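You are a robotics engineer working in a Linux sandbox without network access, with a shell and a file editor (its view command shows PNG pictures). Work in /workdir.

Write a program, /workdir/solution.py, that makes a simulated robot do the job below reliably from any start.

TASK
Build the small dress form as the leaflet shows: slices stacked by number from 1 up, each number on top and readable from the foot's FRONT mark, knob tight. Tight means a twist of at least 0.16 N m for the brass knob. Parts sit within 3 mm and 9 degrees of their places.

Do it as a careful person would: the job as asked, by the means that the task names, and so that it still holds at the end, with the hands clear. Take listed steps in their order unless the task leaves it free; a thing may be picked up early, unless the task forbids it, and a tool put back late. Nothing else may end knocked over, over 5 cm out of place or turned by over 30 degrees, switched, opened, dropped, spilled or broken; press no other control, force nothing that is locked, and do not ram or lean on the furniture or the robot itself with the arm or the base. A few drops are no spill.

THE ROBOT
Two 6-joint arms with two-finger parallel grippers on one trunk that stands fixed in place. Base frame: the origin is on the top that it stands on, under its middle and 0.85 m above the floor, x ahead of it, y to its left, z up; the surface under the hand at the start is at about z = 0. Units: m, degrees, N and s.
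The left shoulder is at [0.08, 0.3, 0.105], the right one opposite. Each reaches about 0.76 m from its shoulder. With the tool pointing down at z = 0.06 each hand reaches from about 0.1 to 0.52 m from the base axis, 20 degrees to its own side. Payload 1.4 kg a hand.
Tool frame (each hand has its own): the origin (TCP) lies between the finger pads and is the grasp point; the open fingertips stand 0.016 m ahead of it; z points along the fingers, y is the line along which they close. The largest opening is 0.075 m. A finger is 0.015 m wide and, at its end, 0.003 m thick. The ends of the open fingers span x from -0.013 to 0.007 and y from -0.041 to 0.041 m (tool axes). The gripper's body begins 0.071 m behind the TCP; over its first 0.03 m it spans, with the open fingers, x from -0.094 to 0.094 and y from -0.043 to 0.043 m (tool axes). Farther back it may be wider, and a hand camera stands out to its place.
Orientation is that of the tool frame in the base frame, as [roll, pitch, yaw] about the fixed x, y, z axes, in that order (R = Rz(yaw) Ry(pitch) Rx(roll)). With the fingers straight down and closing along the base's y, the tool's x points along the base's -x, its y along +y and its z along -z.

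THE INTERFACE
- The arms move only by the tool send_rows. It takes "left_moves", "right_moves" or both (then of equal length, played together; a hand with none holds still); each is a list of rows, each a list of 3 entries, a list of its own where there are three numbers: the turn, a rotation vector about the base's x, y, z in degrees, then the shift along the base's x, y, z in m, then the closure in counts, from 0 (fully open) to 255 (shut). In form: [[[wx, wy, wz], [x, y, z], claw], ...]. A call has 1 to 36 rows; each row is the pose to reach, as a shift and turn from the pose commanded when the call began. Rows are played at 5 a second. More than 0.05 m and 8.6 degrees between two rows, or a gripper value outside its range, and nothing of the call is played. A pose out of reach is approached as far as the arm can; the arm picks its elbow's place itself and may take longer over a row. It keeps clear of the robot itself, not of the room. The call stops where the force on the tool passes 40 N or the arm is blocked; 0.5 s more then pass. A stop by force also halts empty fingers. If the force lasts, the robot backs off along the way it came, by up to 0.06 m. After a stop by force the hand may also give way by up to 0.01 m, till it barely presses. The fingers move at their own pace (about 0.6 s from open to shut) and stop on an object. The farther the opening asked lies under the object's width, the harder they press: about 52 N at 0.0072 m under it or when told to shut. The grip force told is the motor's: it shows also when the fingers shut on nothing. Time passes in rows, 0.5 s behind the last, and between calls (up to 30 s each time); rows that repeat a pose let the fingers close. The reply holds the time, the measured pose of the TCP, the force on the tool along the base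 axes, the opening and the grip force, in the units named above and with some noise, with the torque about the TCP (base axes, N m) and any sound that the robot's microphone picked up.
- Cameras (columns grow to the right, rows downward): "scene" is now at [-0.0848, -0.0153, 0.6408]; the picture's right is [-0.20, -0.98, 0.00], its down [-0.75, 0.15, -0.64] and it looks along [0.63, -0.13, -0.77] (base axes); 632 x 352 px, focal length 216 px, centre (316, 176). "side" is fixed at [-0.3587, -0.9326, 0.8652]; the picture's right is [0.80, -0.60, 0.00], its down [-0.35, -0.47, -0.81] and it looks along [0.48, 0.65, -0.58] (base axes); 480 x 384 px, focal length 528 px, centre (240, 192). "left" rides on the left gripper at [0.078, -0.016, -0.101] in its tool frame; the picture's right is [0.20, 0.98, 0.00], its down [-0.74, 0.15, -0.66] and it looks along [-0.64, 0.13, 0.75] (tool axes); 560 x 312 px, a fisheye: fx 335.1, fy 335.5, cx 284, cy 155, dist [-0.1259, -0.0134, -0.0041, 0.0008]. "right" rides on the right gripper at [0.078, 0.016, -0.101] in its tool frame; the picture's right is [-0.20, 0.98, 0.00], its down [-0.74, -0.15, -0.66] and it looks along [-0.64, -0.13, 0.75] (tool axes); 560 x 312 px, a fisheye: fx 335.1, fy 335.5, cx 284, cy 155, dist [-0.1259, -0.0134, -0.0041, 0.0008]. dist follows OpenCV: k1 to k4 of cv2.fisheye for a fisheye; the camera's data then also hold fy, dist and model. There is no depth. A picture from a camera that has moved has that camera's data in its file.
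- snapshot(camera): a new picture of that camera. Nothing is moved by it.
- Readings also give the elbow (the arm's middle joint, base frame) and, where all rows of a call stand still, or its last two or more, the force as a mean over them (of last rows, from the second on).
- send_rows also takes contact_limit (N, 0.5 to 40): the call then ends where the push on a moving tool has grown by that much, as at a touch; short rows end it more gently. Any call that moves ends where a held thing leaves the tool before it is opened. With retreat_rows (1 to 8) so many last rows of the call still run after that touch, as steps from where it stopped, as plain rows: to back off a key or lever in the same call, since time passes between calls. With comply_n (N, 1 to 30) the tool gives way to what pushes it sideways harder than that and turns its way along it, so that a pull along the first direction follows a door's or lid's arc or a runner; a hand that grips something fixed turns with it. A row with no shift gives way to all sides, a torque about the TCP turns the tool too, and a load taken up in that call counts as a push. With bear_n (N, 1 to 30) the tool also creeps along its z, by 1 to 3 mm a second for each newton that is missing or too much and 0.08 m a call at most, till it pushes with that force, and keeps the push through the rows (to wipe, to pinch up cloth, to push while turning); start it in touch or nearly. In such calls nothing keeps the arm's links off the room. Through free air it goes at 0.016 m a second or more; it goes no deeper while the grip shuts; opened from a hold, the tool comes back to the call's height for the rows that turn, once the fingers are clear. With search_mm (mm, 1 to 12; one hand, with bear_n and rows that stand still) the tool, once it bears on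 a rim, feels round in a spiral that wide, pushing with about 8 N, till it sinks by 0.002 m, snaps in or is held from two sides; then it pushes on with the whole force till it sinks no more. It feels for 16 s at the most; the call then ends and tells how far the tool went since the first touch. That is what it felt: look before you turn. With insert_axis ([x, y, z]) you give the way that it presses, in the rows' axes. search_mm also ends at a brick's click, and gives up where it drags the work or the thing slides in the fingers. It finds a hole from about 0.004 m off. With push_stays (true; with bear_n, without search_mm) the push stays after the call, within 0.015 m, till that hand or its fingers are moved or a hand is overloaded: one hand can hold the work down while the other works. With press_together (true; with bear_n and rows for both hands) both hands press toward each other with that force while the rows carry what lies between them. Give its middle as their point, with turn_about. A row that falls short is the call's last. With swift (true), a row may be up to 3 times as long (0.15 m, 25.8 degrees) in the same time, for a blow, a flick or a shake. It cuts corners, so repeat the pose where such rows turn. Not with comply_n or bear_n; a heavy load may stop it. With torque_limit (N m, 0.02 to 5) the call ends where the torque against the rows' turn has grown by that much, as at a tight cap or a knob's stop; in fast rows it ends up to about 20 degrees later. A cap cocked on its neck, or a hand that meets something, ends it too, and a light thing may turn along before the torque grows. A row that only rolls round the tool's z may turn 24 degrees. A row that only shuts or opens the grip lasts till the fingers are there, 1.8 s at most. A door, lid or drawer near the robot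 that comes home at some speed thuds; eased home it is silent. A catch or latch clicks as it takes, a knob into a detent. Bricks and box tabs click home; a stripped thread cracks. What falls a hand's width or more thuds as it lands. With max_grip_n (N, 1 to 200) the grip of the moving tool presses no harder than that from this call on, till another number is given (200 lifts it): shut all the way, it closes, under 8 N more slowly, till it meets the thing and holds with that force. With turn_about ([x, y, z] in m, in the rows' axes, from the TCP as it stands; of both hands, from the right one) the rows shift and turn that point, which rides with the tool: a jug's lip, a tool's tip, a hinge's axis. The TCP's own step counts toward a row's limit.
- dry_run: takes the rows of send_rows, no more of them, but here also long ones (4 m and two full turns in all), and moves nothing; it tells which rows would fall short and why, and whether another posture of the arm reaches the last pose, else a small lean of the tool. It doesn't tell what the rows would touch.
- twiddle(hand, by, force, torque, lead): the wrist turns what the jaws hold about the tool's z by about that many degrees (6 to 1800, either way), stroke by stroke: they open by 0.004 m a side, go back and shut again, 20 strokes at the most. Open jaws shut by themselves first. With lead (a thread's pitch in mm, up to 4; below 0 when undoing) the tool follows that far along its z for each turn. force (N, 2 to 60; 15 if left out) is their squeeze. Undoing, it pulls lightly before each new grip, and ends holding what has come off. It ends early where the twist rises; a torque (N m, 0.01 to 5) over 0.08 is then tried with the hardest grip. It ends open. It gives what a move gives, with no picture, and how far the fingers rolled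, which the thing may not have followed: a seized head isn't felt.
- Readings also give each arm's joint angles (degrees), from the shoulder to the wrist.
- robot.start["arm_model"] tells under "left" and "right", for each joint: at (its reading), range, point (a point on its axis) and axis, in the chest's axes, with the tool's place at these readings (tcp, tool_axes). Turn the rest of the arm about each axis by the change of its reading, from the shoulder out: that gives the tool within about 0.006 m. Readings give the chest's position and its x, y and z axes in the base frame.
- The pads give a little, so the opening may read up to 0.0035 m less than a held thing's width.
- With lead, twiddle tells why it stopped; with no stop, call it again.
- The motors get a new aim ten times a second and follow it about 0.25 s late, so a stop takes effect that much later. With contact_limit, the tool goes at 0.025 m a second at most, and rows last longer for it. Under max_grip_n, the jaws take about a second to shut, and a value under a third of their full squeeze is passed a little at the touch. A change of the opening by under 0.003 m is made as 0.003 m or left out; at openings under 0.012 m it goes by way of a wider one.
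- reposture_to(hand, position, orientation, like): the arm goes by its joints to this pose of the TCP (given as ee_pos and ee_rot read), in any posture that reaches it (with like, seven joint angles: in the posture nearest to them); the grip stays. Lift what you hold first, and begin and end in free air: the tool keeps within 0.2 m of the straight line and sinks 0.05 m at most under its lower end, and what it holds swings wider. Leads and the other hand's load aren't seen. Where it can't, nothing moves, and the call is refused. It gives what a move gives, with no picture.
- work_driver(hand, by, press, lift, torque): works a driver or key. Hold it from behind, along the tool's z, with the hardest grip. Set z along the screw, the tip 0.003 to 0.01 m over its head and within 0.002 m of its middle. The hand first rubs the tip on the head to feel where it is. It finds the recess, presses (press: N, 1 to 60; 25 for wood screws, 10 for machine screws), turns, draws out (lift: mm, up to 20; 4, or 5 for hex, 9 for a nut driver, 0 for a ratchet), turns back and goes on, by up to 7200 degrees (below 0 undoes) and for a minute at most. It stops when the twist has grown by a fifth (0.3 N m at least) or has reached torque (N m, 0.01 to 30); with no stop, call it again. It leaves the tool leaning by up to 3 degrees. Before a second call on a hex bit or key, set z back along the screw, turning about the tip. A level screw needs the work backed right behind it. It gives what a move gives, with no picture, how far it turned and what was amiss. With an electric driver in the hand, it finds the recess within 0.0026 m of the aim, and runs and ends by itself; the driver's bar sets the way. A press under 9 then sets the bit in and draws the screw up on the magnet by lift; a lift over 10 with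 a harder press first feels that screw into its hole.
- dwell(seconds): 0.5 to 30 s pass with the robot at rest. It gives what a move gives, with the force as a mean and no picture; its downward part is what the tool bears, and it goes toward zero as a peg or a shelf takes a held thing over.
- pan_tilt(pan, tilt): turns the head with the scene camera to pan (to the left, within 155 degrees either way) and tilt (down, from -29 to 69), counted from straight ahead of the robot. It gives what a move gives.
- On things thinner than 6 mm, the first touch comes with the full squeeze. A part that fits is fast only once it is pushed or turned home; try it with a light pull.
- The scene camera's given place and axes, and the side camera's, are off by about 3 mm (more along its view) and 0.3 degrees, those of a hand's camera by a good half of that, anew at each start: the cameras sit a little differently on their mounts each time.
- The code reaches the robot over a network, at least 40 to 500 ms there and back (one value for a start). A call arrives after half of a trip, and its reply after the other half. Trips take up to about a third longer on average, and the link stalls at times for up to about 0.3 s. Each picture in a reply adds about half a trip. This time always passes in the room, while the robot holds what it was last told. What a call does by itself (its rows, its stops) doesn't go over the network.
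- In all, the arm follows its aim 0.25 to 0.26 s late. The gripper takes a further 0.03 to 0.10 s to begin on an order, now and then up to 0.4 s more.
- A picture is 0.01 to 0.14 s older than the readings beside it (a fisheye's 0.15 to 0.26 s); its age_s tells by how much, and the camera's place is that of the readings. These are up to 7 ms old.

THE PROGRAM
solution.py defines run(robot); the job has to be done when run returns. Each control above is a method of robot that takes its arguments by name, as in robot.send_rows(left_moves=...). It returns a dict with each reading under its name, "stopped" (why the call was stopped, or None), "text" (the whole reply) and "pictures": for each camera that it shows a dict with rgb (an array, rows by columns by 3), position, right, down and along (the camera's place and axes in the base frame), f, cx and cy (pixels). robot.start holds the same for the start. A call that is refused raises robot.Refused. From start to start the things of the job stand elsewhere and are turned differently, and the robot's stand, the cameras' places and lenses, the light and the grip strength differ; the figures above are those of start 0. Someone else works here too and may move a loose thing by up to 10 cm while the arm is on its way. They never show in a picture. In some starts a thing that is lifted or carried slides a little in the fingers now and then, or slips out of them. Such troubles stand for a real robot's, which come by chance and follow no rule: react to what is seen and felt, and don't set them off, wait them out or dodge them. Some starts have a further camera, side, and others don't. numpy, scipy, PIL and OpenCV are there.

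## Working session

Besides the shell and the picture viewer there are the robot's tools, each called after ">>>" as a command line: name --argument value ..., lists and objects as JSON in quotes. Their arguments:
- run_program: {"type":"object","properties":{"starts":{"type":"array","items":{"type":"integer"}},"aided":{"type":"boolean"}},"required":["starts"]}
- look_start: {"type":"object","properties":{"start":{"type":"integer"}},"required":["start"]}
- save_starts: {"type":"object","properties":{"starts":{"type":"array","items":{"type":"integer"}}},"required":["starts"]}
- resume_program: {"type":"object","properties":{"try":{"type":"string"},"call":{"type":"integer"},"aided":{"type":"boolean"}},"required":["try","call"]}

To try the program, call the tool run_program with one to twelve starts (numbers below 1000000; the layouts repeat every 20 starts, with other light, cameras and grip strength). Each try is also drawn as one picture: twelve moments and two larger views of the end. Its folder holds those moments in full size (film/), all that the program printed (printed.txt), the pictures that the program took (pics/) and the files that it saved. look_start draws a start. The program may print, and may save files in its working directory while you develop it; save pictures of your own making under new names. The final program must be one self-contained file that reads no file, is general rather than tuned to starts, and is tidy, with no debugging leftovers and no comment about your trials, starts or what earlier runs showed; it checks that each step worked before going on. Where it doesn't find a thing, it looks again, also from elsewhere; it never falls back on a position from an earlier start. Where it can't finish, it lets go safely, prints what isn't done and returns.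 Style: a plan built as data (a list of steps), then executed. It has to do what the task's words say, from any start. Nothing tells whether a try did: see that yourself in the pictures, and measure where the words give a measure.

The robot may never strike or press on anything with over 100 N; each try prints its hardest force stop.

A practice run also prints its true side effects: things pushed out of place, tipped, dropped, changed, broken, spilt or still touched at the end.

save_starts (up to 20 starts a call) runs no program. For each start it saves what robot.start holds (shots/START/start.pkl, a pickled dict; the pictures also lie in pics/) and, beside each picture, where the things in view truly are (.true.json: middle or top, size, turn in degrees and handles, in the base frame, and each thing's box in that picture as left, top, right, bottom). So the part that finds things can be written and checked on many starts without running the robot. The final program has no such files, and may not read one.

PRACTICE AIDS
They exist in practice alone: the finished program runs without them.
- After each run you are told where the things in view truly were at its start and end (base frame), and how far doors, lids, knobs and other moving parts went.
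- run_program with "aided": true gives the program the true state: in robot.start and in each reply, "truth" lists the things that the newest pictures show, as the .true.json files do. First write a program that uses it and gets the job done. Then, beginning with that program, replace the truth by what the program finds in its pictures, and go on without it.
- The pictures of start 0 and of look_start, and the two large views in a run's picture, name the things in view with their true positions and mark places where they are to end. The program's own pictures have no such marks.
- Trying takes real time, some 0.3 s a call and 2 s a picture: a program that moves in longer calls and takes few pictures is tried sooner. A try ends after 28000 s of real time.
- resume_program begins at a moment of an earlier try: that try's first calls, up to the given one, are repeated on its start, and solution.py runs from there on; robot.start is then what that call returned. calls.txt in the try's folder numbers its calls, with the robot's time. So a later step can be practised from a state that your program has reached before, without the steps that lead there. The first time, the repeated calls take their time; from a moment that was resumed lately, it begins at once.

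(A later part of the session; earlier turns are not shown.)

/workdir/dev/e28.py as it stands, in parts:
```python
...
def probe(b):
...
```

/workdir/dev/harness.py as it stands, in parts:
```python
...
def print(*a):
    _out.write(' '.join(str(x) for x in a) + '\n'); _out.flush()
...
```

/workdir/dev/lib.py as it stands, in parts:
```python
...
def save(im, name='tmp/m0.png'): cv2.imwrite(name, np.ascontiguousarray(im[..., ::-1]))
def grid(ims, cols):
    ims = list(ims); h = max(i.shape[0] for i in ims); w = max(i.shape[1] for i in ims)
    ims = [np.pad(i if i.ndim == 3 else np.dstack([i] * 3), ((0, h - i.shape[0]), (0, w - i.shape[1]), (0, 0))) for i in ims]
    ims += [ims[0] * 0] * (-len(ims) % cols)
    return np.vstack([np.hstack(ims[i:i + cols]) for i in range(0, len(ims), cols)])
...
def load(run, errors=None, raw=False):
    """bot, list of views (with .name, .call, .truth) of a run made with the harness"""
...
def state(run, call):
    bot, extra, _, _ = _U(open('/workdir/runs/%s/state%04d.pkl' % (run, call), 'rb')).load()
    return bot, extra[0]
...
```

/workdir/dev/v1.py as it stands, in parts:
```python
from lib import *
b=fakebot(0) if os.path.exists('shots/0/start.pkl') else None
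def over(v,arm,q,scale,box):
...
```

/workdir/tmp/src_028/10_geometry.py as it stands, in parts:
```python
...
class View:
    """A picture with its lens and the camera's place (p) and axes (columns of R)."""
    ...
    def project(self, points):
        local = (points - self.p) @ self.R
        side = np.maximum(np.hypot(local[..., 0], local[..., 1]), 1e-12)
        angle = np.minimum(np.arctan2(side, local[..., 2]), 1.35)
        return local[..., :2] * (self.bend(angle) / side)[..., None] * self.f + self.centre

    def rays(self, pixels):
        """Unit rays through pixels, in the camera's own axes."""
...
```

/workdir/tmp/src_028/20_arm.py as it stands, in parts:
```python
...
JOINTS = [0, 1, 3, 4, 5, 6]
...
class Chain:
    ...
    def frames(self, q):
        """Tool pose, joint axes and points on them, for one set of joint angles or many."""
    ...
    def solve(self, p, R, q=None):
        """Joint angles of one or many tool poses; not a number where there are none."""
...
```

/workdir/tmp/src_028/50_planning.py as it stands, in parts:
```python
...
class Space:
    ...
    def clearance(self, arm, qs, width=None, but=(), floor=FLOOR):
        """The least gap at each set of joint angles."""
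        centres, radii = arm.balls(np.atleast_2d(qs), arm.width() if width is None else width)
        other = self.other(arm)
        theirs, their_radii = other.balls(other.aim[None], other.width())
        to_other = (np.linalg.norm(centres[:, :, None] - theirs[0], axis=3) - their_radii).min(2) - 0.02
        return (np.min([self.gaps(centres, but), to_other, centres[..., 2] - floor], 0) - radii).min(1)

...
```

```bash
cd /workdir; cat dev/lib.py dev/w3.py; ls runs/028_start187/pics | sed -n 60,120p | tr '\n' ' '; python - <<'E'
import pickle
L=pickle.load(open('/workdir/runs/028_start187/log.pkl','rb'))
for t in L[0][1]['truth'][:4]: print(t)
E
```

```text
# loads the program's sources for offline work
import pickle, glob, sys, json, os
import numpy as np
np.set_printoptions(precision=2, suppress=True, linewidth=220)
for _f in sorted(glob.glob('/workdir/%s/*.py' % os.environ.get('SRC', 'src'))):
    exec(compile(open(_f).read(), _f, 'exec'), globals())
class FakeRobot:
    def __init__(s, start): s.start = start
def fakebot(n):
    return Bot(FakeRobot(pickle.load(open('/workdir/shots/%d/start.pkl' % n, 'rb'))))
def plot(x, y, xl, yl, size=(560, 260), hl=(), title='', colour=(0, 0, 200), im=None):
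    if im is None: im = np.full((size[1], size[0], 3), 255, np.uint8)
    u = lambda a: ((np.asarray(a, float) - xl[0]) / (xl[1] - xl[0]) * size[0]).astype(int)
    v = lambda a: ((yl[1] - np.asarray(a, float)) / (yl[1] - yl[0]) * size[1]).astype(int)
    for z in hl: cv2.line(im, (0, int(v(z))), (size[0], int(v(z))), (255, 0, 0), 1)
    for a, b in zip(u(x), v(y)): cv2.circle(im, (int(a), int(b)), 1, colour, -1)
    cv2.putText(im, title, (4, 14), 0, .45, (0, 0, 0)); cv2.rectangle(im, (0, 0), (size[0] - 1, size[1] - 1), (0, 0, 0))
    return im
def save(im, name='tmp/m0.png'): cv2.imwrite(name, np.ascontiguousarray(im[..., ::-1]))
def grid(ims, cols):
    ims = list(ims); h = max(i.shape[0] for i in ims); w = max(i.shape[1] for i in ims)
    ims = [np.pad(i if i.ndim == 3 else np.dstack([i] * 3), ((0, h - i.shape[0]), (0, w - i.shape[1]), (0, 0))) for i in ims]
    ims += [ims[0] * 0] * (-len(ims) % cols)
    return np.vstack([np.hstack(ims[i:i + cols]) for i in range(0, len(ims), cols)])
from PIL import Image
def load(run, errors=None, raw=False):
    """bot, list of views (with .name, .call, .truth) of a run made with the harness"""
    L = pickle.load(open(run + '/log.pkl', 'rb')); b = Bot(FakeRobot(L[0][1]))
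    fs = sorted([f for f in glob.glob(run + '/pics/*.png') if not os.path.basename(f).startswith('000') and 'scene' not in f], key=lambda f: int(os.path.basename(f).split('_')[0]))
    fs = [f for f in fs if 'side' not in f]; fs = fs[len(fs) - sum(e[0] == 'view' for e in L):]
    V = []; tr = L[0][1].get('truth')
    for e in L[1:]:
        if e[0] == 'call': tr = e[3].get('truth', tr)
        if e[0] == 'view':
            f = fs[len(V)]; assert e[2] in f
            a = getattr(b, e[2]); a.correct((e[3]['errors'] if len(e[3]['errors']) > 12 and not raw else ERROR_MEAN) if errors is None else errors[e[2]])
            v = View(dict(L[0][1]['pictures'][e[2]], rgb=np.array(Image.open(f).convert('RGB'))))
            a.placed(v, e[3]['links'], e[3]['width']); v.name, v.call, v.truth, v.width, v.file = e[2], e[1], tr, e[3]['width'], f
            V.append(v)
    return b, V
def draw(v, things=(), scale=2, mask=True):
    im = cv2.resize(v.rgb, None, fx=scale, fy=scale, interpolation=cv2.INTER_CUBIC)
    if mask:
        cs = cv2.findContours(cv2.resize(v.free, None, fx=scale, fy=scale, interpolation=0), cv2.RETR_LIST, 1)[0]; cv2.drawContours(im, cs, -1, (255, 255, 0), 1)
    for t in things:
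        P, _, s = t.outline(v.p); s = s & v.sees(P)
        for u in (v.project(P[s]) + .5) * scale - .5: cv2.circle(im, tuple((u * 8).round().astype(int).tolist()), 8, (0, 255, 0), -1, cv2.LINE_AA, 3)
    return im[::-1, ::-1] if v.dist is not None else im
def note(*a,**k): print(*a)
class _U(pickle.Unpickler):
    def persistent_load(self, n): return globals()[n]
def state(run, call):
    bot, extra, _, _ = _U(open('/workdir/runs/%s/state%04d.pkl' % (run, call), 'rb')).load()
    return bot, extra[0]
PARTS={t.name:t for t in STACK+[KNOB,FOOT,SPINE]}
def fits(run):
    out=[]
    for e in pickle.load(open(run+'/log.pkl','rb')):
        if e[0]=='fit':
            d=e[3]; t=PARTS[d['name']].at(d['p'],d['R']); t.call,t.tag,t.held=e[1],e[2],d['held']
            if d['name']=='spine': t.bare=d['bare']; t.parts=[PARTS[n].at(p,R) for n,p,R in d['parts']]
            out.append(t)
    return out
def crop(v,things,point,half=(90,70),scale=3,text=''):
    im=np.ascontiguousarray(draw(v,things,scale,False)); u=(np.array(v.rgb.shape[1::-1])-1-v.project(point[None])[0])*scale
    im=cv2.getRectSubPix(im,(half[0]*2*scale,half[1]*2*scale),tuple(u.tolist())); cv2.putText(im,text,(4,14),0,.5,(255,0,0)); return im
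# full pictures with fits: run call...
from lib import *
run=sys.argv[1]; b,V=load('runs/'+run); F=fits('runs/'+run); ims=[]
for c in map(int,sys.argv[2:]):
    v=[v for v in V if v.call<=c][-1]; im=np.ascontiguousarray(draw(v,[t for t in F if t.call==c],1,False)); cv2.putText(im,'%s #%d'%(v.name,v.call),(4,14),0,.5,(255,0,0)); ims.append(im)
save(grid(ims,3))
067_right.png 070_right.json 070_right.png 072_right.json 072_right.png 078_left.json 078_left.png 080_left.json 080_left.png 082_left.json 082_left.png 085_left.json 085_left.png 087_left.json 087_left.png 090_left.json 090_left.png 092_left.json 092_left.png 094_left.json 094_left.png 097_left.json 097_left.png 099_left.json 099_left.png 101_left.json 101_left.png 104_left.json 104_left.png 106_left.json 106_left.png 108_left.json 108_left.png 111_left.json 111_left.png 113_left.json 113_left.png 115_left.json 115_left.png 118_left.json 118_left.png 120_left.json 120_left.png 122_left.json 122_left.png 124_left.json 124_left.png 127_left.json 127_left.png 129_left.json 129_left.png 131_left.json 131_left.png 133_left.json 133_left.png 136_left.json 136_left.png 138_left.json 138_left.png 140_left.json 140_left.png {'name': 'dress form foot', 'centre': [0.272, -0.024, 0.018], 'size': [0.156, 0.116, 0.036], 'yaw': -88.0, 'tilt': 0, 'foot_top_z': [0.0, 0.036]}
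{'name': 'square spine', 'centre': [0.39, -0.427, 0.142], 'size': [0.012, 0.012, 0.267], 'yaw': -90.0, 'tilt': 0, 'foot_top_z': [0.008, 0.275]}
{'name': 'thick column', 'centre': [0.438, -0.447, 0.02], 'size': [0.032, 0.032, 0.03], 'yaw': 25.0, 'tilt': 26, 'foot_top_z': [-0.002, 0.043]}
{'name': 'oval hem plate', 'centre': [0.305, -0.347, 0.013], 'size': [0.096, 0.059, 0.009], 'yaw': -90.0, 'tilt': 0, 'foot_top_z': [0.008, 0.017]}
```

```bash
cd /workdir; PYTHONPATH=dev python dev/w3.py 028_start187 146 149 151 154 157 159 163 174 227
```

```text
Traceback (most recent call last):
  File "/workdir/dev/w3.py", line 2, in <module>
    from lib import *
  File "/workdir/dev/lib.py", line 6, in <module>
    exec(compile(open(_f).read(), _f, 'exec'), globals())
    ~~~~^^^^^^^^^^^^^^^^^^^^^^^^^^^^^^^^^^^^^^^^^^^^^^^^^
  File "/workdir/src/10_geometry.py", line 3, in <module>
    import cv2
ModuleNotFoundError: No module named 'cv2'
```

View /workdir/tmp/m0.png

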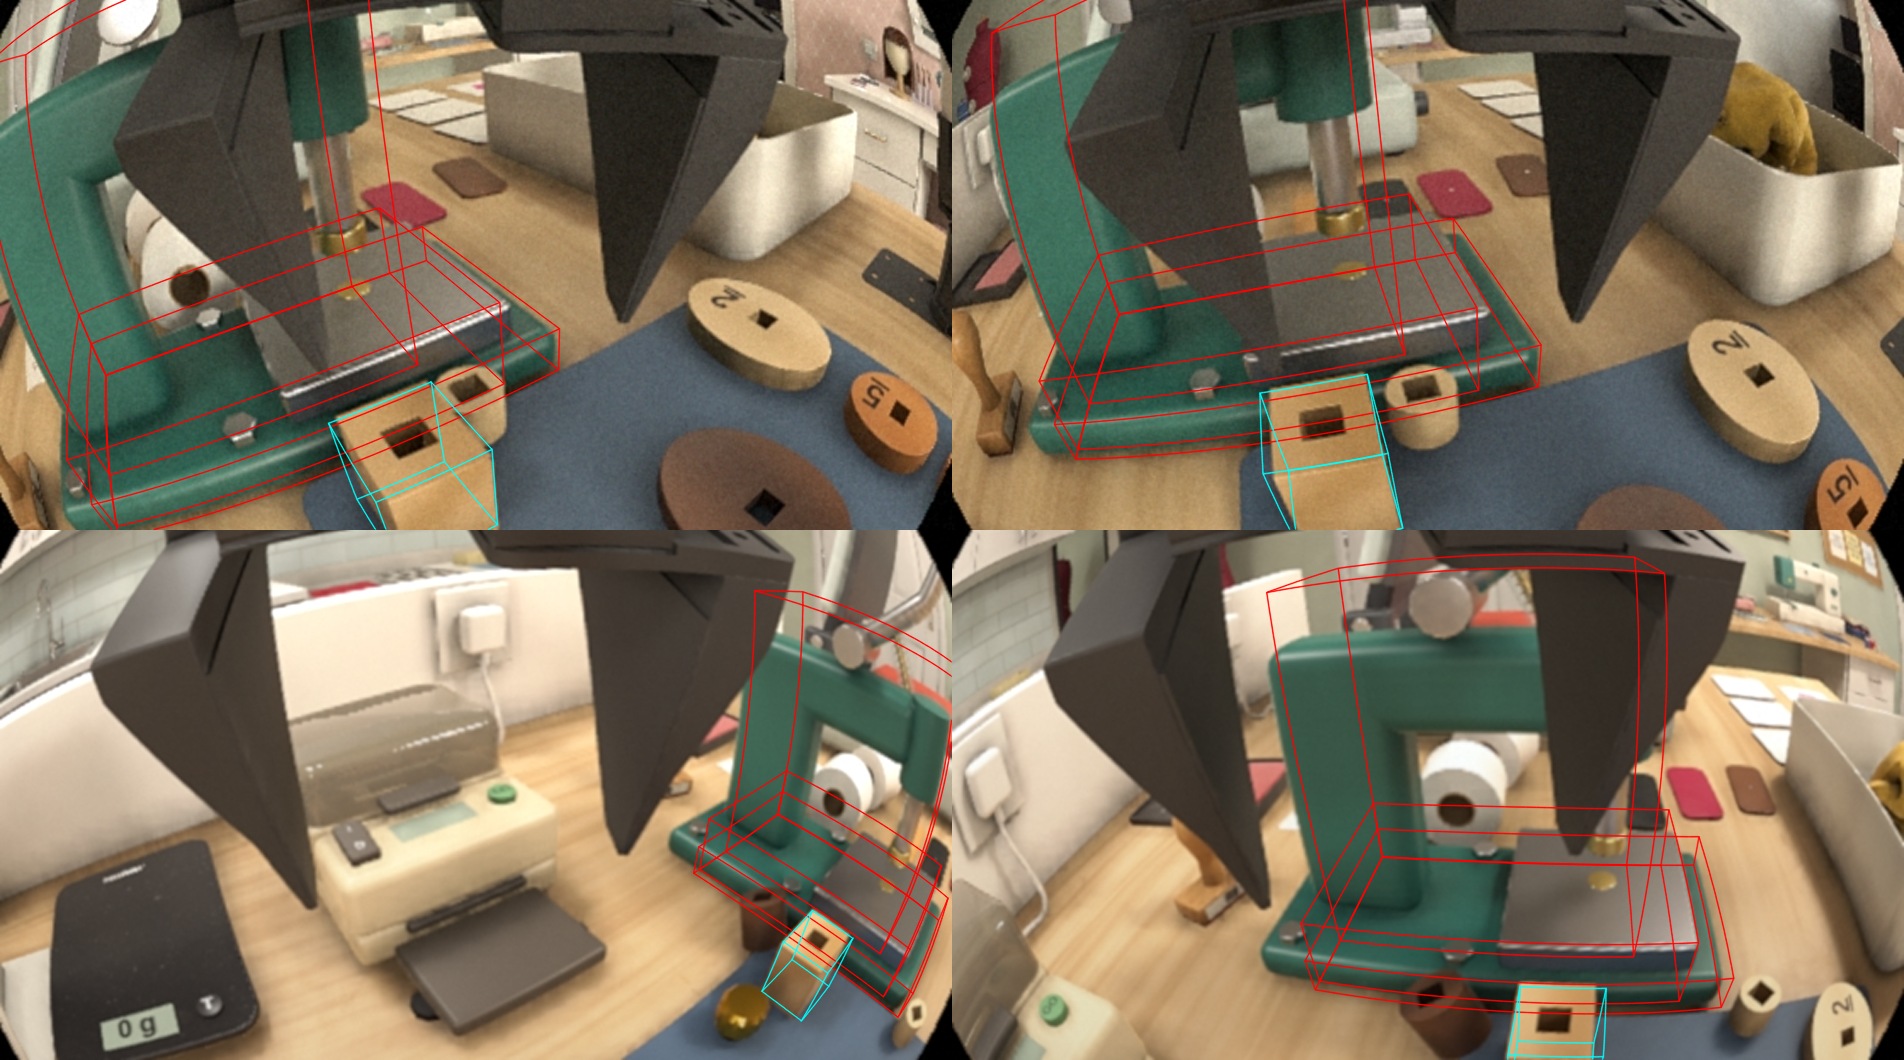

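```bash
cd /workdir; python dev/w3.py 028_start187 146 149 151 154 157 159 163 174 227
```

```text
(no output)
```

View /workdir/tmp/m0.png

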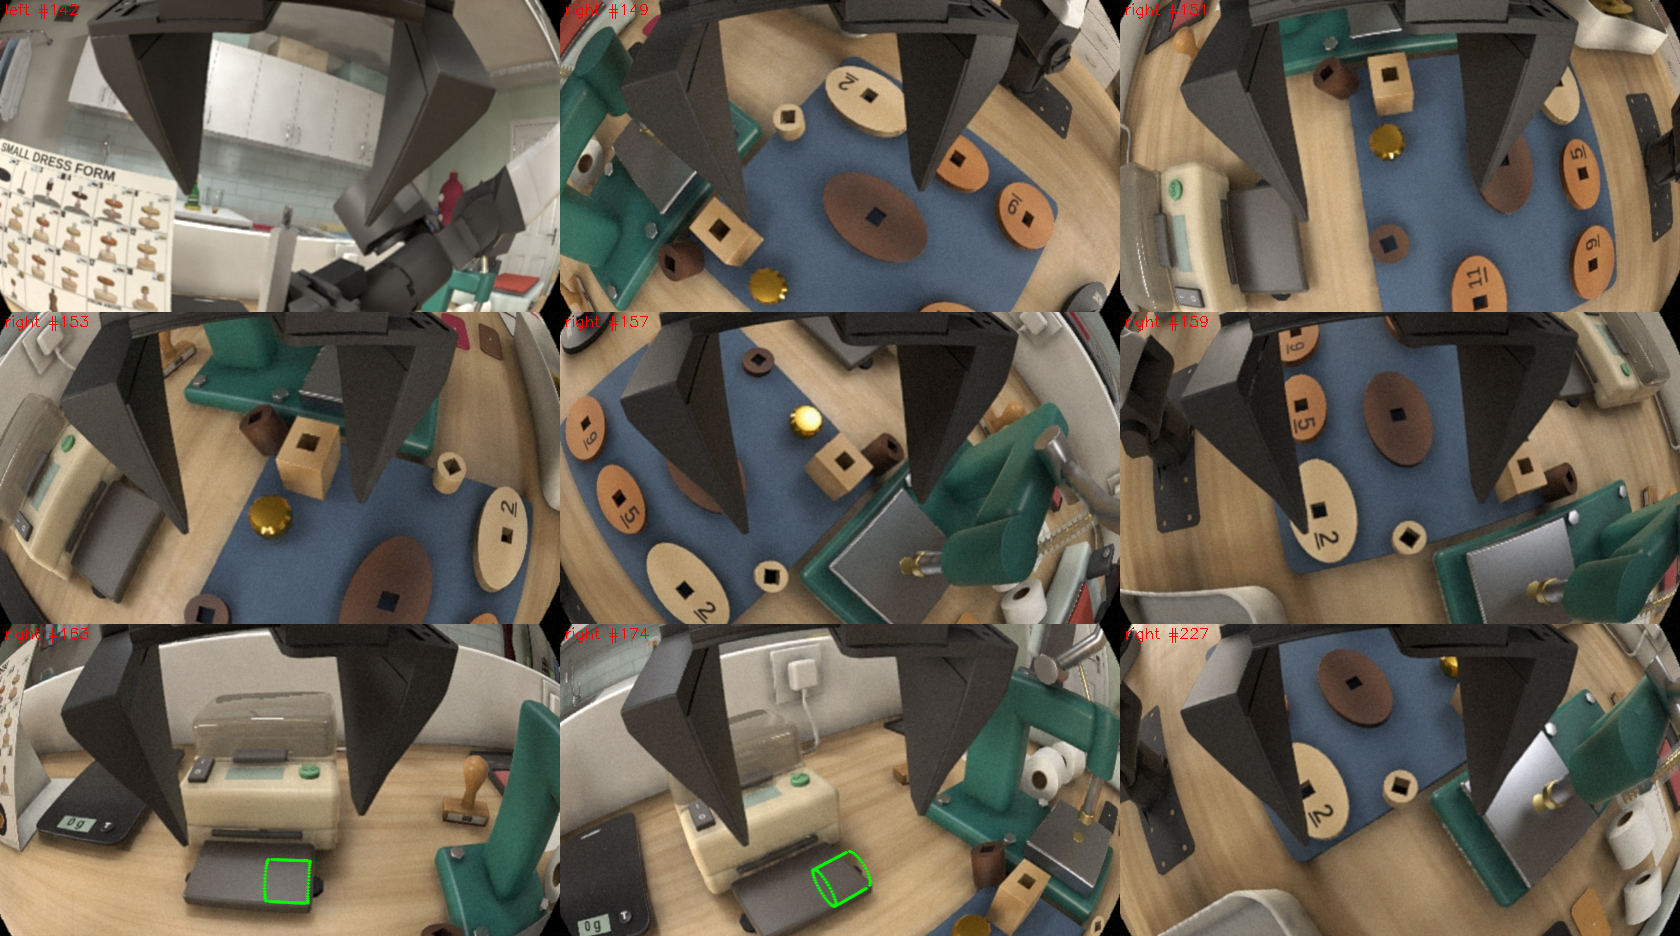

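```bash
cd /workdir; grep -l "leant" runs/0[12]*/out.txt | tr '\n' ' '; grep -h "leant" runs/0[12]*/out.txt | cut -c1-100 | sed 's/note [0-9]* //' | sort | uniq -c; cat > dev/z1.py <<'E'
from lib import *
run=sys.argv[1]; b,B=state(run,int(sys.argv[2]))
L=pickle.load(open('runs/'+run+'/log.pkl','rb')); a=b.right
for e in L:
    if e[0]=='call' and int(sys.argv[3])<=e[1]<=int(sys.argv[4]):
        r=e[3]; q=np.array(r['right_joint angles'])[JOINTS]; p,R,ax,pts=a.true.frames(q)
        print(e[1],e[2],q,'tcp',p*1e3,'elbow',pts[2]*1e3,'j4',pts[3]*1e3,'j5',pts[4]*1e3,r['right_force'],[k for k in r if 'leant' in k], 'clear %.0f'%(B.clearance(a,q,but=['column'],floor=-1)[0]*1e3))
E
python dev/z1.py 028_start136 152 152 160
```

```text
runs/025_start121/out.txt runs/025_start125/out.txt runs/028_start136/out.txt       4    !! the left forearm leant on something, up to 10 N : 
      2    !! the left forearm leant on something, up to 11 N : 
      1    !! the left forearm leant on something, up to 13 N : 
      2    !! the left forearm leant on something, up to 15 N : 
      3    !! the left forearm leant on something, up to 5 N : 
      1    !! the left forearm leant on something, up to 6 N : 
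      1    !! the left forearm leant on something, up to 7 N : 
      1    !! the left forearm leant on something, up to 9 N : 
      1    !! the right forearm leant on something, up to 22 N : 
      2    !! the right forearm leant on something, up to 5 N : 
      1    !! the right forearm leant on something, up to 6 N : 
      2    !! the right forearm leant on something, up to 7 N : 
      2    !! the right forearm leant on something, up to 8 N : 
152 send_rows [ 16.8 -19.8 134.6  33.8  33.2 -57.5] tcp [ 274.57 -114.06  124.53] elbow [  -2.94 -322.42  350.67] j4 [ 234.62 -250.95  305.02] j5 [ 303.41 -230.39  261.58] [-0.2, 1.0, -2.3] [] clear 53
153 send_rows [ 16.8 -19.8 134.5  34.2  33.2 -57.9] tcp [ 274.05 -114.32  124.56] elbow [  -2.94 -322.42  350.67] j4 [ 234.69 -250.92  305.45] j5 [ 303.27 -230.43  261.63] [0.5, 0.0, -1.1] [] clear 53
154 send_rows [-35.8  -8.9 104.8  65.7  79.1 -37.4] tcp [ 285.79 -452.43  158.12] elbow [  46.18 -292.29  363.64] j4 [ 248.37 -438.72  399.72] j5 [ 297.4  -473.19  340.98] [-0.4, 0.9, -0.6] ['the right forearm leant on something, up to 5 N'] clear 25Traceback (most recent call last):
  File "/workdir/dev/z1.py", line 6, in <module>
    r=e[3]; q=np.array(r['right_joint angles'])[JOINTS]; p,R,ax,pts=a.true.frames(q)
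                       ~^^^^^^^^^^^^^^^^^^^^^^
KeyError: 'right_joint angles'
```

```bash
cd /workdir; python - <<'E'
import pickle,collections,re
P=pickle.load(open('runs/028_start143/probe.pkl','rb'))
c=collections.Counter(re.sub(r'-?[\d.]+','N',t)[:260] for q,t in P)
for k,v in c.most_common(8): print(v,repr(k))
print(repr([t for q,t in P if 'body' in t][0])[:900])
E
cat dev/y2.py
```

```text
323 'every row is in reach'
10 "right hand would fall short: row N (row N: the arm would meet the robot's body; short by N m and N degrees; no clear posture reaches the last pose from here; it does with the tool turned by [N, N, N] degrees about the base axes)"
9 'right hand would fall short: row N (row N: joint N at its end (N is at the shoulder); short by N m and N degrees; another posture of the arm reaches the last pose)'
7 "right hand would fall short: row N, N, N, N, N, N, N, N, N (row N: the arm would meet the robot's body; short by N m and N degrees; another posture of the arm reaches the last pose)"
7 "right hand would fall short: row N, N (row N: the arm would meet the robot's body; short by N m and N degrees; no clear posture reaches the last pose from here; it does with the tool turned by [N, N, N] degrees about the base axes)"
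7 "right hand would fall short: row N, N, N, N, N, N, N, N, N, N (row N: the arm would meet the robot's body; short by N m and N degrees; another posture of the arm reaches the last pose)"
6 "right hand would fall short: row N, N, N, N, N (row N: the arm would meet the robot's body; short by N m and N degrees; no clear posture reaches the last pose from here)"
5 "right hand would fall short: row N, N, N, N, N, N, N, N (row N: the arm would meet the robot's body; short by N m and N degrees; another posture of the arm reaches the last pose)"
"right hand would fall short: row 26, 27, 28, 29, 30 (row 26: the arm would meet the robot's body; short by 0.013 m and 4.0 degrees; no clear posture reaches the last pose from here; it does with the tool turned by [11.0, 2.0, 10.0] degrees about the base axes)"
from lib import *
def bodyhits(pattern):
  out=[]
  for run in sorted(glob.glob(pattern)):
    if not os.path.exists(run+'/log.pkl'): continue
    L=pickle.load(open(run+'/log.pkl','rb'))
    if 'arm_model' not in L[0][1]: continue
    for e in L[1:]:
        if e[0]=='call':
            for k,v in e[3].items():
                if 'out of reach' in k and 'body' in str(v): out.append((run,e[1],k.split()[0],np.array(e[3][k.split()[0]+'_joint angles'])[JOINTS],str(v)))
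  return out
if __name__=='__main__':
  b=fakebot(0); H=bodyhits('runs/02[0-7]*'); print(len(H))
  for run,c,n,q,v in H[::2]:
    a=getattr(b,n); p,R,ax,pts=a.model.frames(q)
    print(run[5:],c,n,q.round(),'tcp',(p*1e3).round(),'z',R[:,2],'w',(pts[4]*1e3).round(),'e',(pts[2]*1e3).round(),v[v.index('short'):][:32])
```

```bash
cd /workdir; sed -i "s/if e\[0\]=='call' and /if e[0]=='call' and 'right_joint angles' in e[3] and /" dev/z1.py; python dev/z1.py 028_start136 152 154 160; grep -n "leant" runs/025_start12[15]/out.txt | cut -c1-120; ls runs/028_start136 runs/028_start136/film
```

```text
154 send_rows [-35.8  -8.9 104.8  65.7  79.1 -37.4] tcp [ 285.79 -452.43  158.12] elbow [  46.18 -292.29  363.64] j4 [ 248.37 -438.72  399.72] j5 [ 297.4  -473.19  340.98] [-0.4, 0.9, -0.6] ['the right forearm leant on something, up to 5 N'] clear 25
156 send_rows [-35.8  -8.9 104.8  65.7  79.1 -37.3] tcp [ 285.79 -452.35  158.12] elbow [  46.18 -292.29  363.64] j4 [ 248.37 -438.72  399.72] j5 [ 297.4  -473.19  340.98] [-0.3, 1.3, -0.7] [] clear 25
157 send_rows [-38.1 -11.3 125.   35.8  59.8 -45.5] tcp [ 340.39 -443.11  102.27] elbow [  38.08 -284.97  361.66] j4 [ 234.12 -438.01  319.58] j5 [ 290.25 -481.31  274.67] [1.5, -1.5, 0.6] ['the right forearm leant on something, up to 5 N'] clear 17
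158 send_rows [-38.3  -7.8 134.3  23.   59.2 -45.8] tcp [ 341.45 -442.51   51.52] elbow [  50.59 -294.77  364.41] j4 [ 234.37 -438.32  268.27] j5 [ 290.35 -481.8   223.36] [-0.6, 0.8, -0.6] [] clear 9
159 send_rows [-38.3  -7.8 134.2  23.1  59.2 -45.8] tcp [ 341.58 -442.61   51.93] elbow [  50.59 -294.77  364.41] j4 [ 234.49 -438.42  268.68] j5 [ 290.48 -481.91  223.76] [0.4, -0.5, 0.1] [] clear 9
160 send_rows [-38.  -11.7 125.4  34.8  59.3 -45.6] tcp [ 342.84 -442.69  103.91] elbow [  36.63 -283.9   361.29] j4 [ 232.93 -436.6   319.21] j5 [ 289.74 -480.28  275.54] [-0.6, -0.2, -2.9] [] clear 18
runs/025_start121/out.txt:450:   !! note 933 the left forearm leant on something, up to 10 N : 
runs/025_start121/out.txt:451:   !! note 934 the left forearm leant on something, up to 10 N : 
runs/025_start121/out.txt:452:   !! note 935 the left forearm leant on something, up to 11 N : 
runs/025_start121/out.txt:454:   !! note 936 the left forearm leant on something, up to 10 N : 
runs/025_start121/out.txt:455:   !! note 937 the left forearm leant on something, up to 5 N : 
runs/025_start121/out.txt:457:   !! note 938 the left forearm leant on something, up to 5 N : 
runs/025_start121/out.txt:458:   !! note 939 the left forearm leant on something, up to 6 N : 
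runs/025_start121/out.txt:463:   !! note 981 the right forearm leant on something, up to 22 N : 
runs/025_start121/out.txt:468:   !! note 983 the right forearm leant on something, up to 8 N : 
runs/025_start121/out.txt:470:   !! note 984 the right forearm leant on something, up to 7 N : 
runs/025_start121/out.txt:472:   !! note 985 the right forearm leant on something, up to 7 N : 
runs/025_start121/out.txt:489:   !! note 1005 the left forearm leant on something, up to 10 N : 
runs/025_start121/out.txt:491:   !! note 1007 the left forearm leant on something, up to 9 N : 
runs/025_start121/out.txt:582:   !! note 1140 the left forearm leant on something, up to 11 N : 
runs/025_start121/out.txt:584:   !! note 1142 the left forearm leant on something, up to 15 N : 
runs/025_start121/out.txt:586:   !! note 1144 the left forearm leant on something, up to 15 N : 
runs/025_start121/out.txt:673:   !! note 1270 the left forearm leant on something, up to 13 N : 
runs/025_start121/out.txt:675:   !! note 1272 the left forearm leant on something, up to 7 N : 
runs/025_start121/out.txt:687:   !! note 1290 the right forearm leant on something, up to 8 N : 
runs/025_start121/out.txt:689:   !! note 1292 the right forearm leant on something, up to 6 N : 
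runs/025_start125/out.txt:191:   !! note 446 the left forearm leant on something, up to 5 N : 
runs/028_start136:
calls.txt
film
film.png
log.pkl
out.txt
pics
printed.txt
solution.py
state0152.pkl
state0190.pkl

runs/028_start136/film:
00_0s.png
01_29s.png
02_55s.png
03_92s.png
04_138s.png
05_174s.png
06_222s.png
07_294s.png
08_376s.png
09_470s.png
10_555s.png
11_608s.png
```

View /workdir/runs/028_start136/film.png

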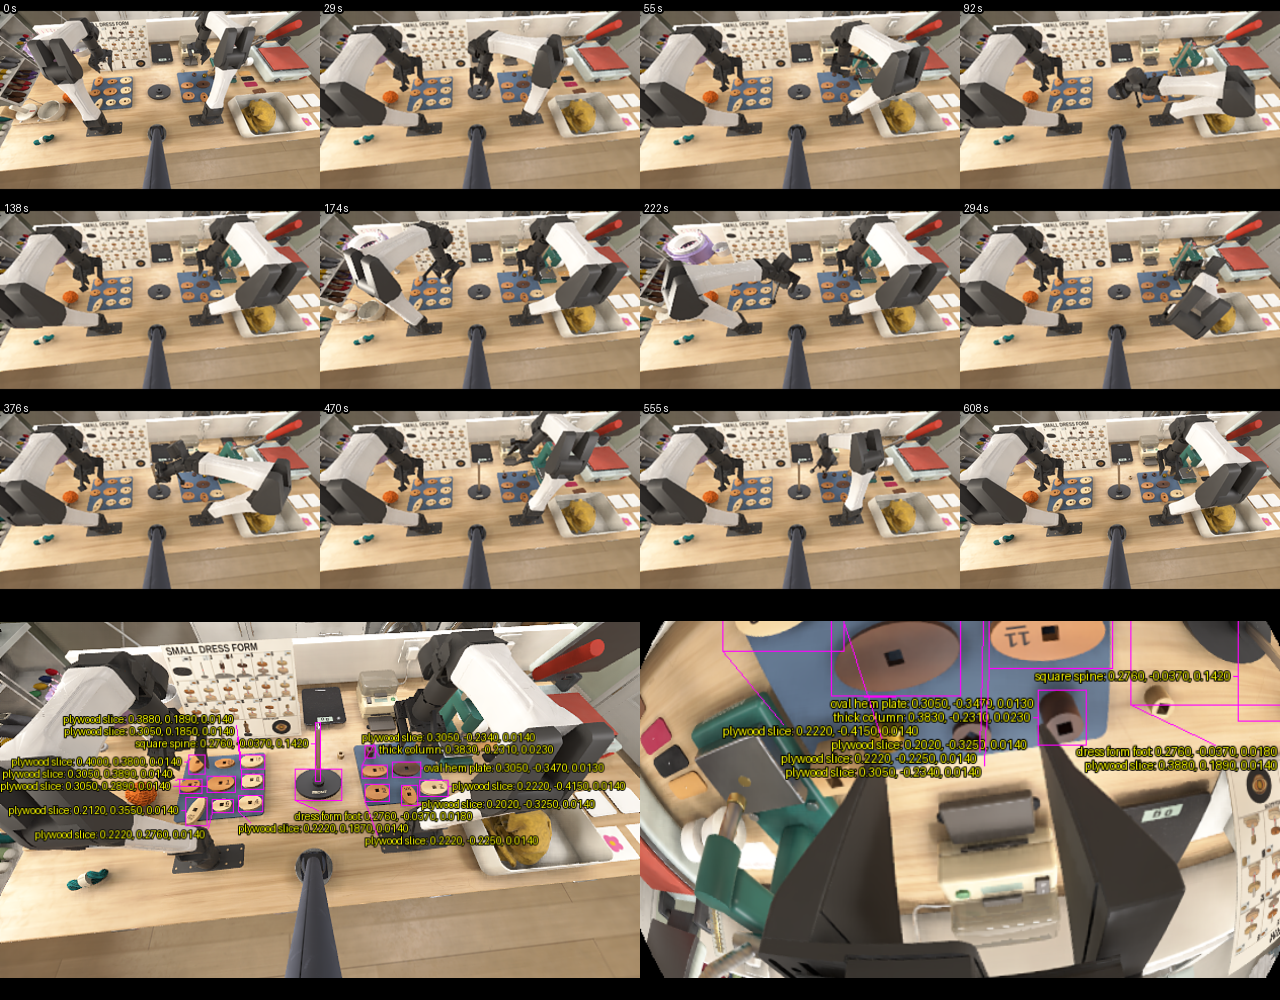

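```bash
cd /workdir; cat dev/y4.py; cat > dev/z2.py <<'E'
from lib import *
ims=[]
for n in (0,16):
    s=pickle.load(open('shots/%d/start.pkl'%n,'rb'))
    for c in ('scene','side'):
        if c in s['pictures']: ims.append(cv2.resize(s['pictures'][c]['rgb'],None,fx=1.5,fy=1.5))
save(grid(ims,2))
E
python dev/z2.py
```

```text
# overlay fixture boxes and block on pictures: run call...
from lib import *
run=sys.argv[1]; b,V=load('runs/'+run); ims=[]
def box(im,v,lo,hi,s,col):
    import itertools
    C=np.array(list(itertools.product(*zip(lo,hi))))
    for i,a in enumerate(C):
        for c in C[i+1:]:
            if (a!=c).sum()==1:
                P=np.linspace(a,c,30); P=P[(P-v.p)@v.R[:,2]>.02]
                if len(P)>1: cv2.polylines(im,[(((v.project(P)+.5)*s-.5)*8).round().astype(np.int32)],False,col,1,cv2.LINE_AA,3)
for c in map(int,sys.argv[2:]):
    v=[v for v in V if v.call<=c][-1]; s=1.7; im=cv2.resize(v.rgb,None,fx=s,fy=s,interpolation=cv2.INTER_CUBIC)
    for lo,hi in FIXTURES[1:]: box(im,v,np.maximum(lo,[0,-.6,0]),np.minimum(hi,[.52,1,1]),s,(255,0,0))
    box(im,v,[.372,-.445,.008],[.408,-.409,.048],s,(0,255,255))
    ims.append(np.ascontiguousarray(im[::-1,::-1]))
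save(grid(ims,2))
```

View /workdir/tmp/m0.png

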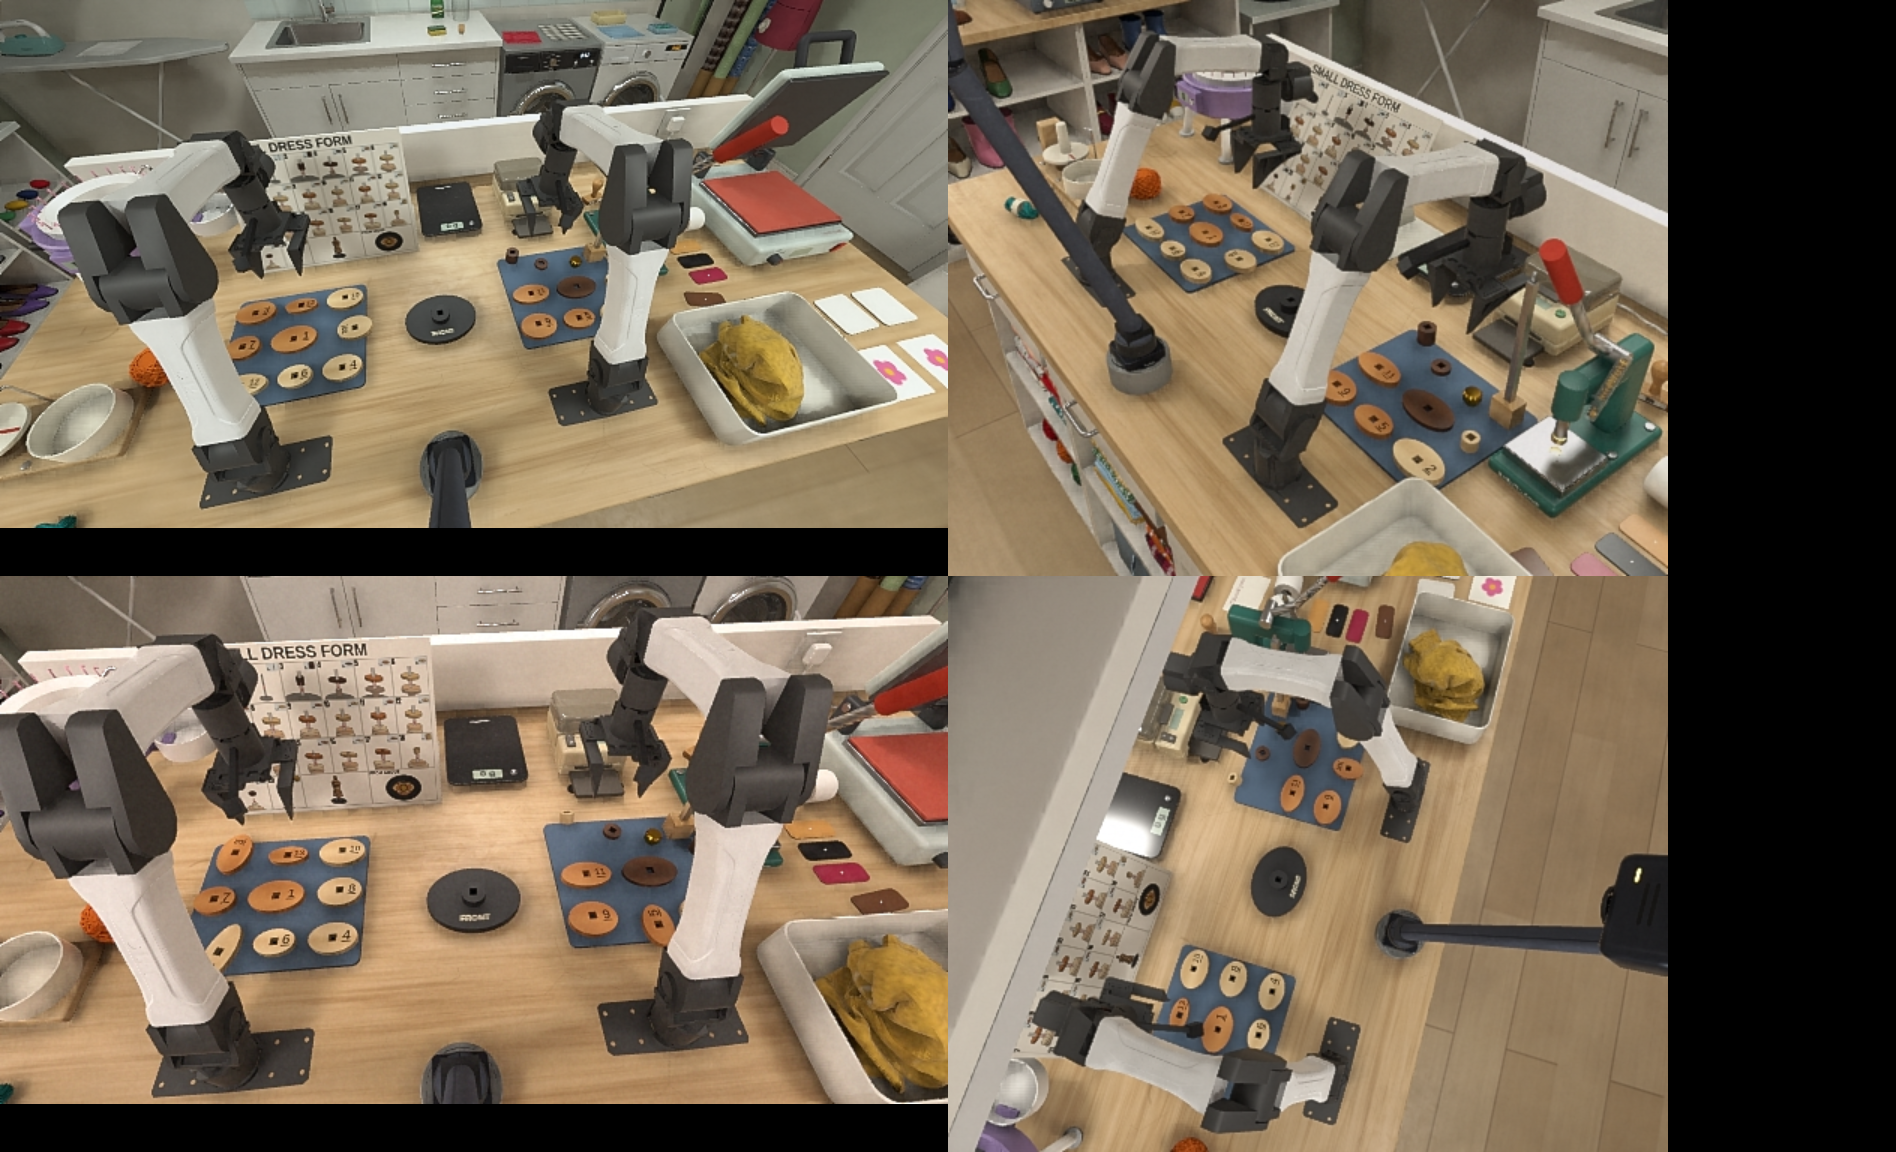

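```bash
cd /workdir; cat > dev/z2.py <<'E'
from lib import *
s=pickle.load(open('shots/0/start.pkl','rb')); A,Bv=View(s['pictures']['scene']),View(s['pictures']['side'])
def tri(u,v):
    M=0;r=0
    for w,x in ((A,u),(Bv,v)):
        d=w.R@w.rays(np.array(x)/1.5-.17); P=np.eye(3)-np.outer(d,d); M=M+P; r=r+P@w.p
    p=np.linalg.solve(M,r); return p
tip=tri((780,125),(1552-948,247)); low=tri((720,155),(1570-948,300)); print(tip*1e3,low*1e3, np.linalg.norm(tip-A.p))
ims=[]
for n in range(0,20):
    s=pickle.load(open('shots/%d/start.pkl'%n,'rb'))
    for c in ('scene','side'):
        if c in s['pictures']:
            v=View(s['pictures'][c]); u=v.project(np.array([tip,low,low+(low-tip)*1.1]))
            if (u[0]<0).any() or (u[0]>v.rgb.shape[1::-1]).any(): continue
            im=cv2.resize(v.rgb,None,fx=2,fy=2)
            for x in u: cv2.circle(im,tuple((x*2).astype(int).tolist()),3,(0,255,0),-1)
            im=cv2.getRectSubPix(im,(260,220),tuple((u[1]*2).tolist())); cv2.putText(im,'%d %s'%(n,c),(4,14),0,.5,(255,0,0)); ims.append(im)
save(grid(ims[:24],6))
E
python dev/z2.py
```

```text
[ 262.36 -523.43  416.25] [ 317.39 -526.76  330.1 ] 0.6550910238689726
```

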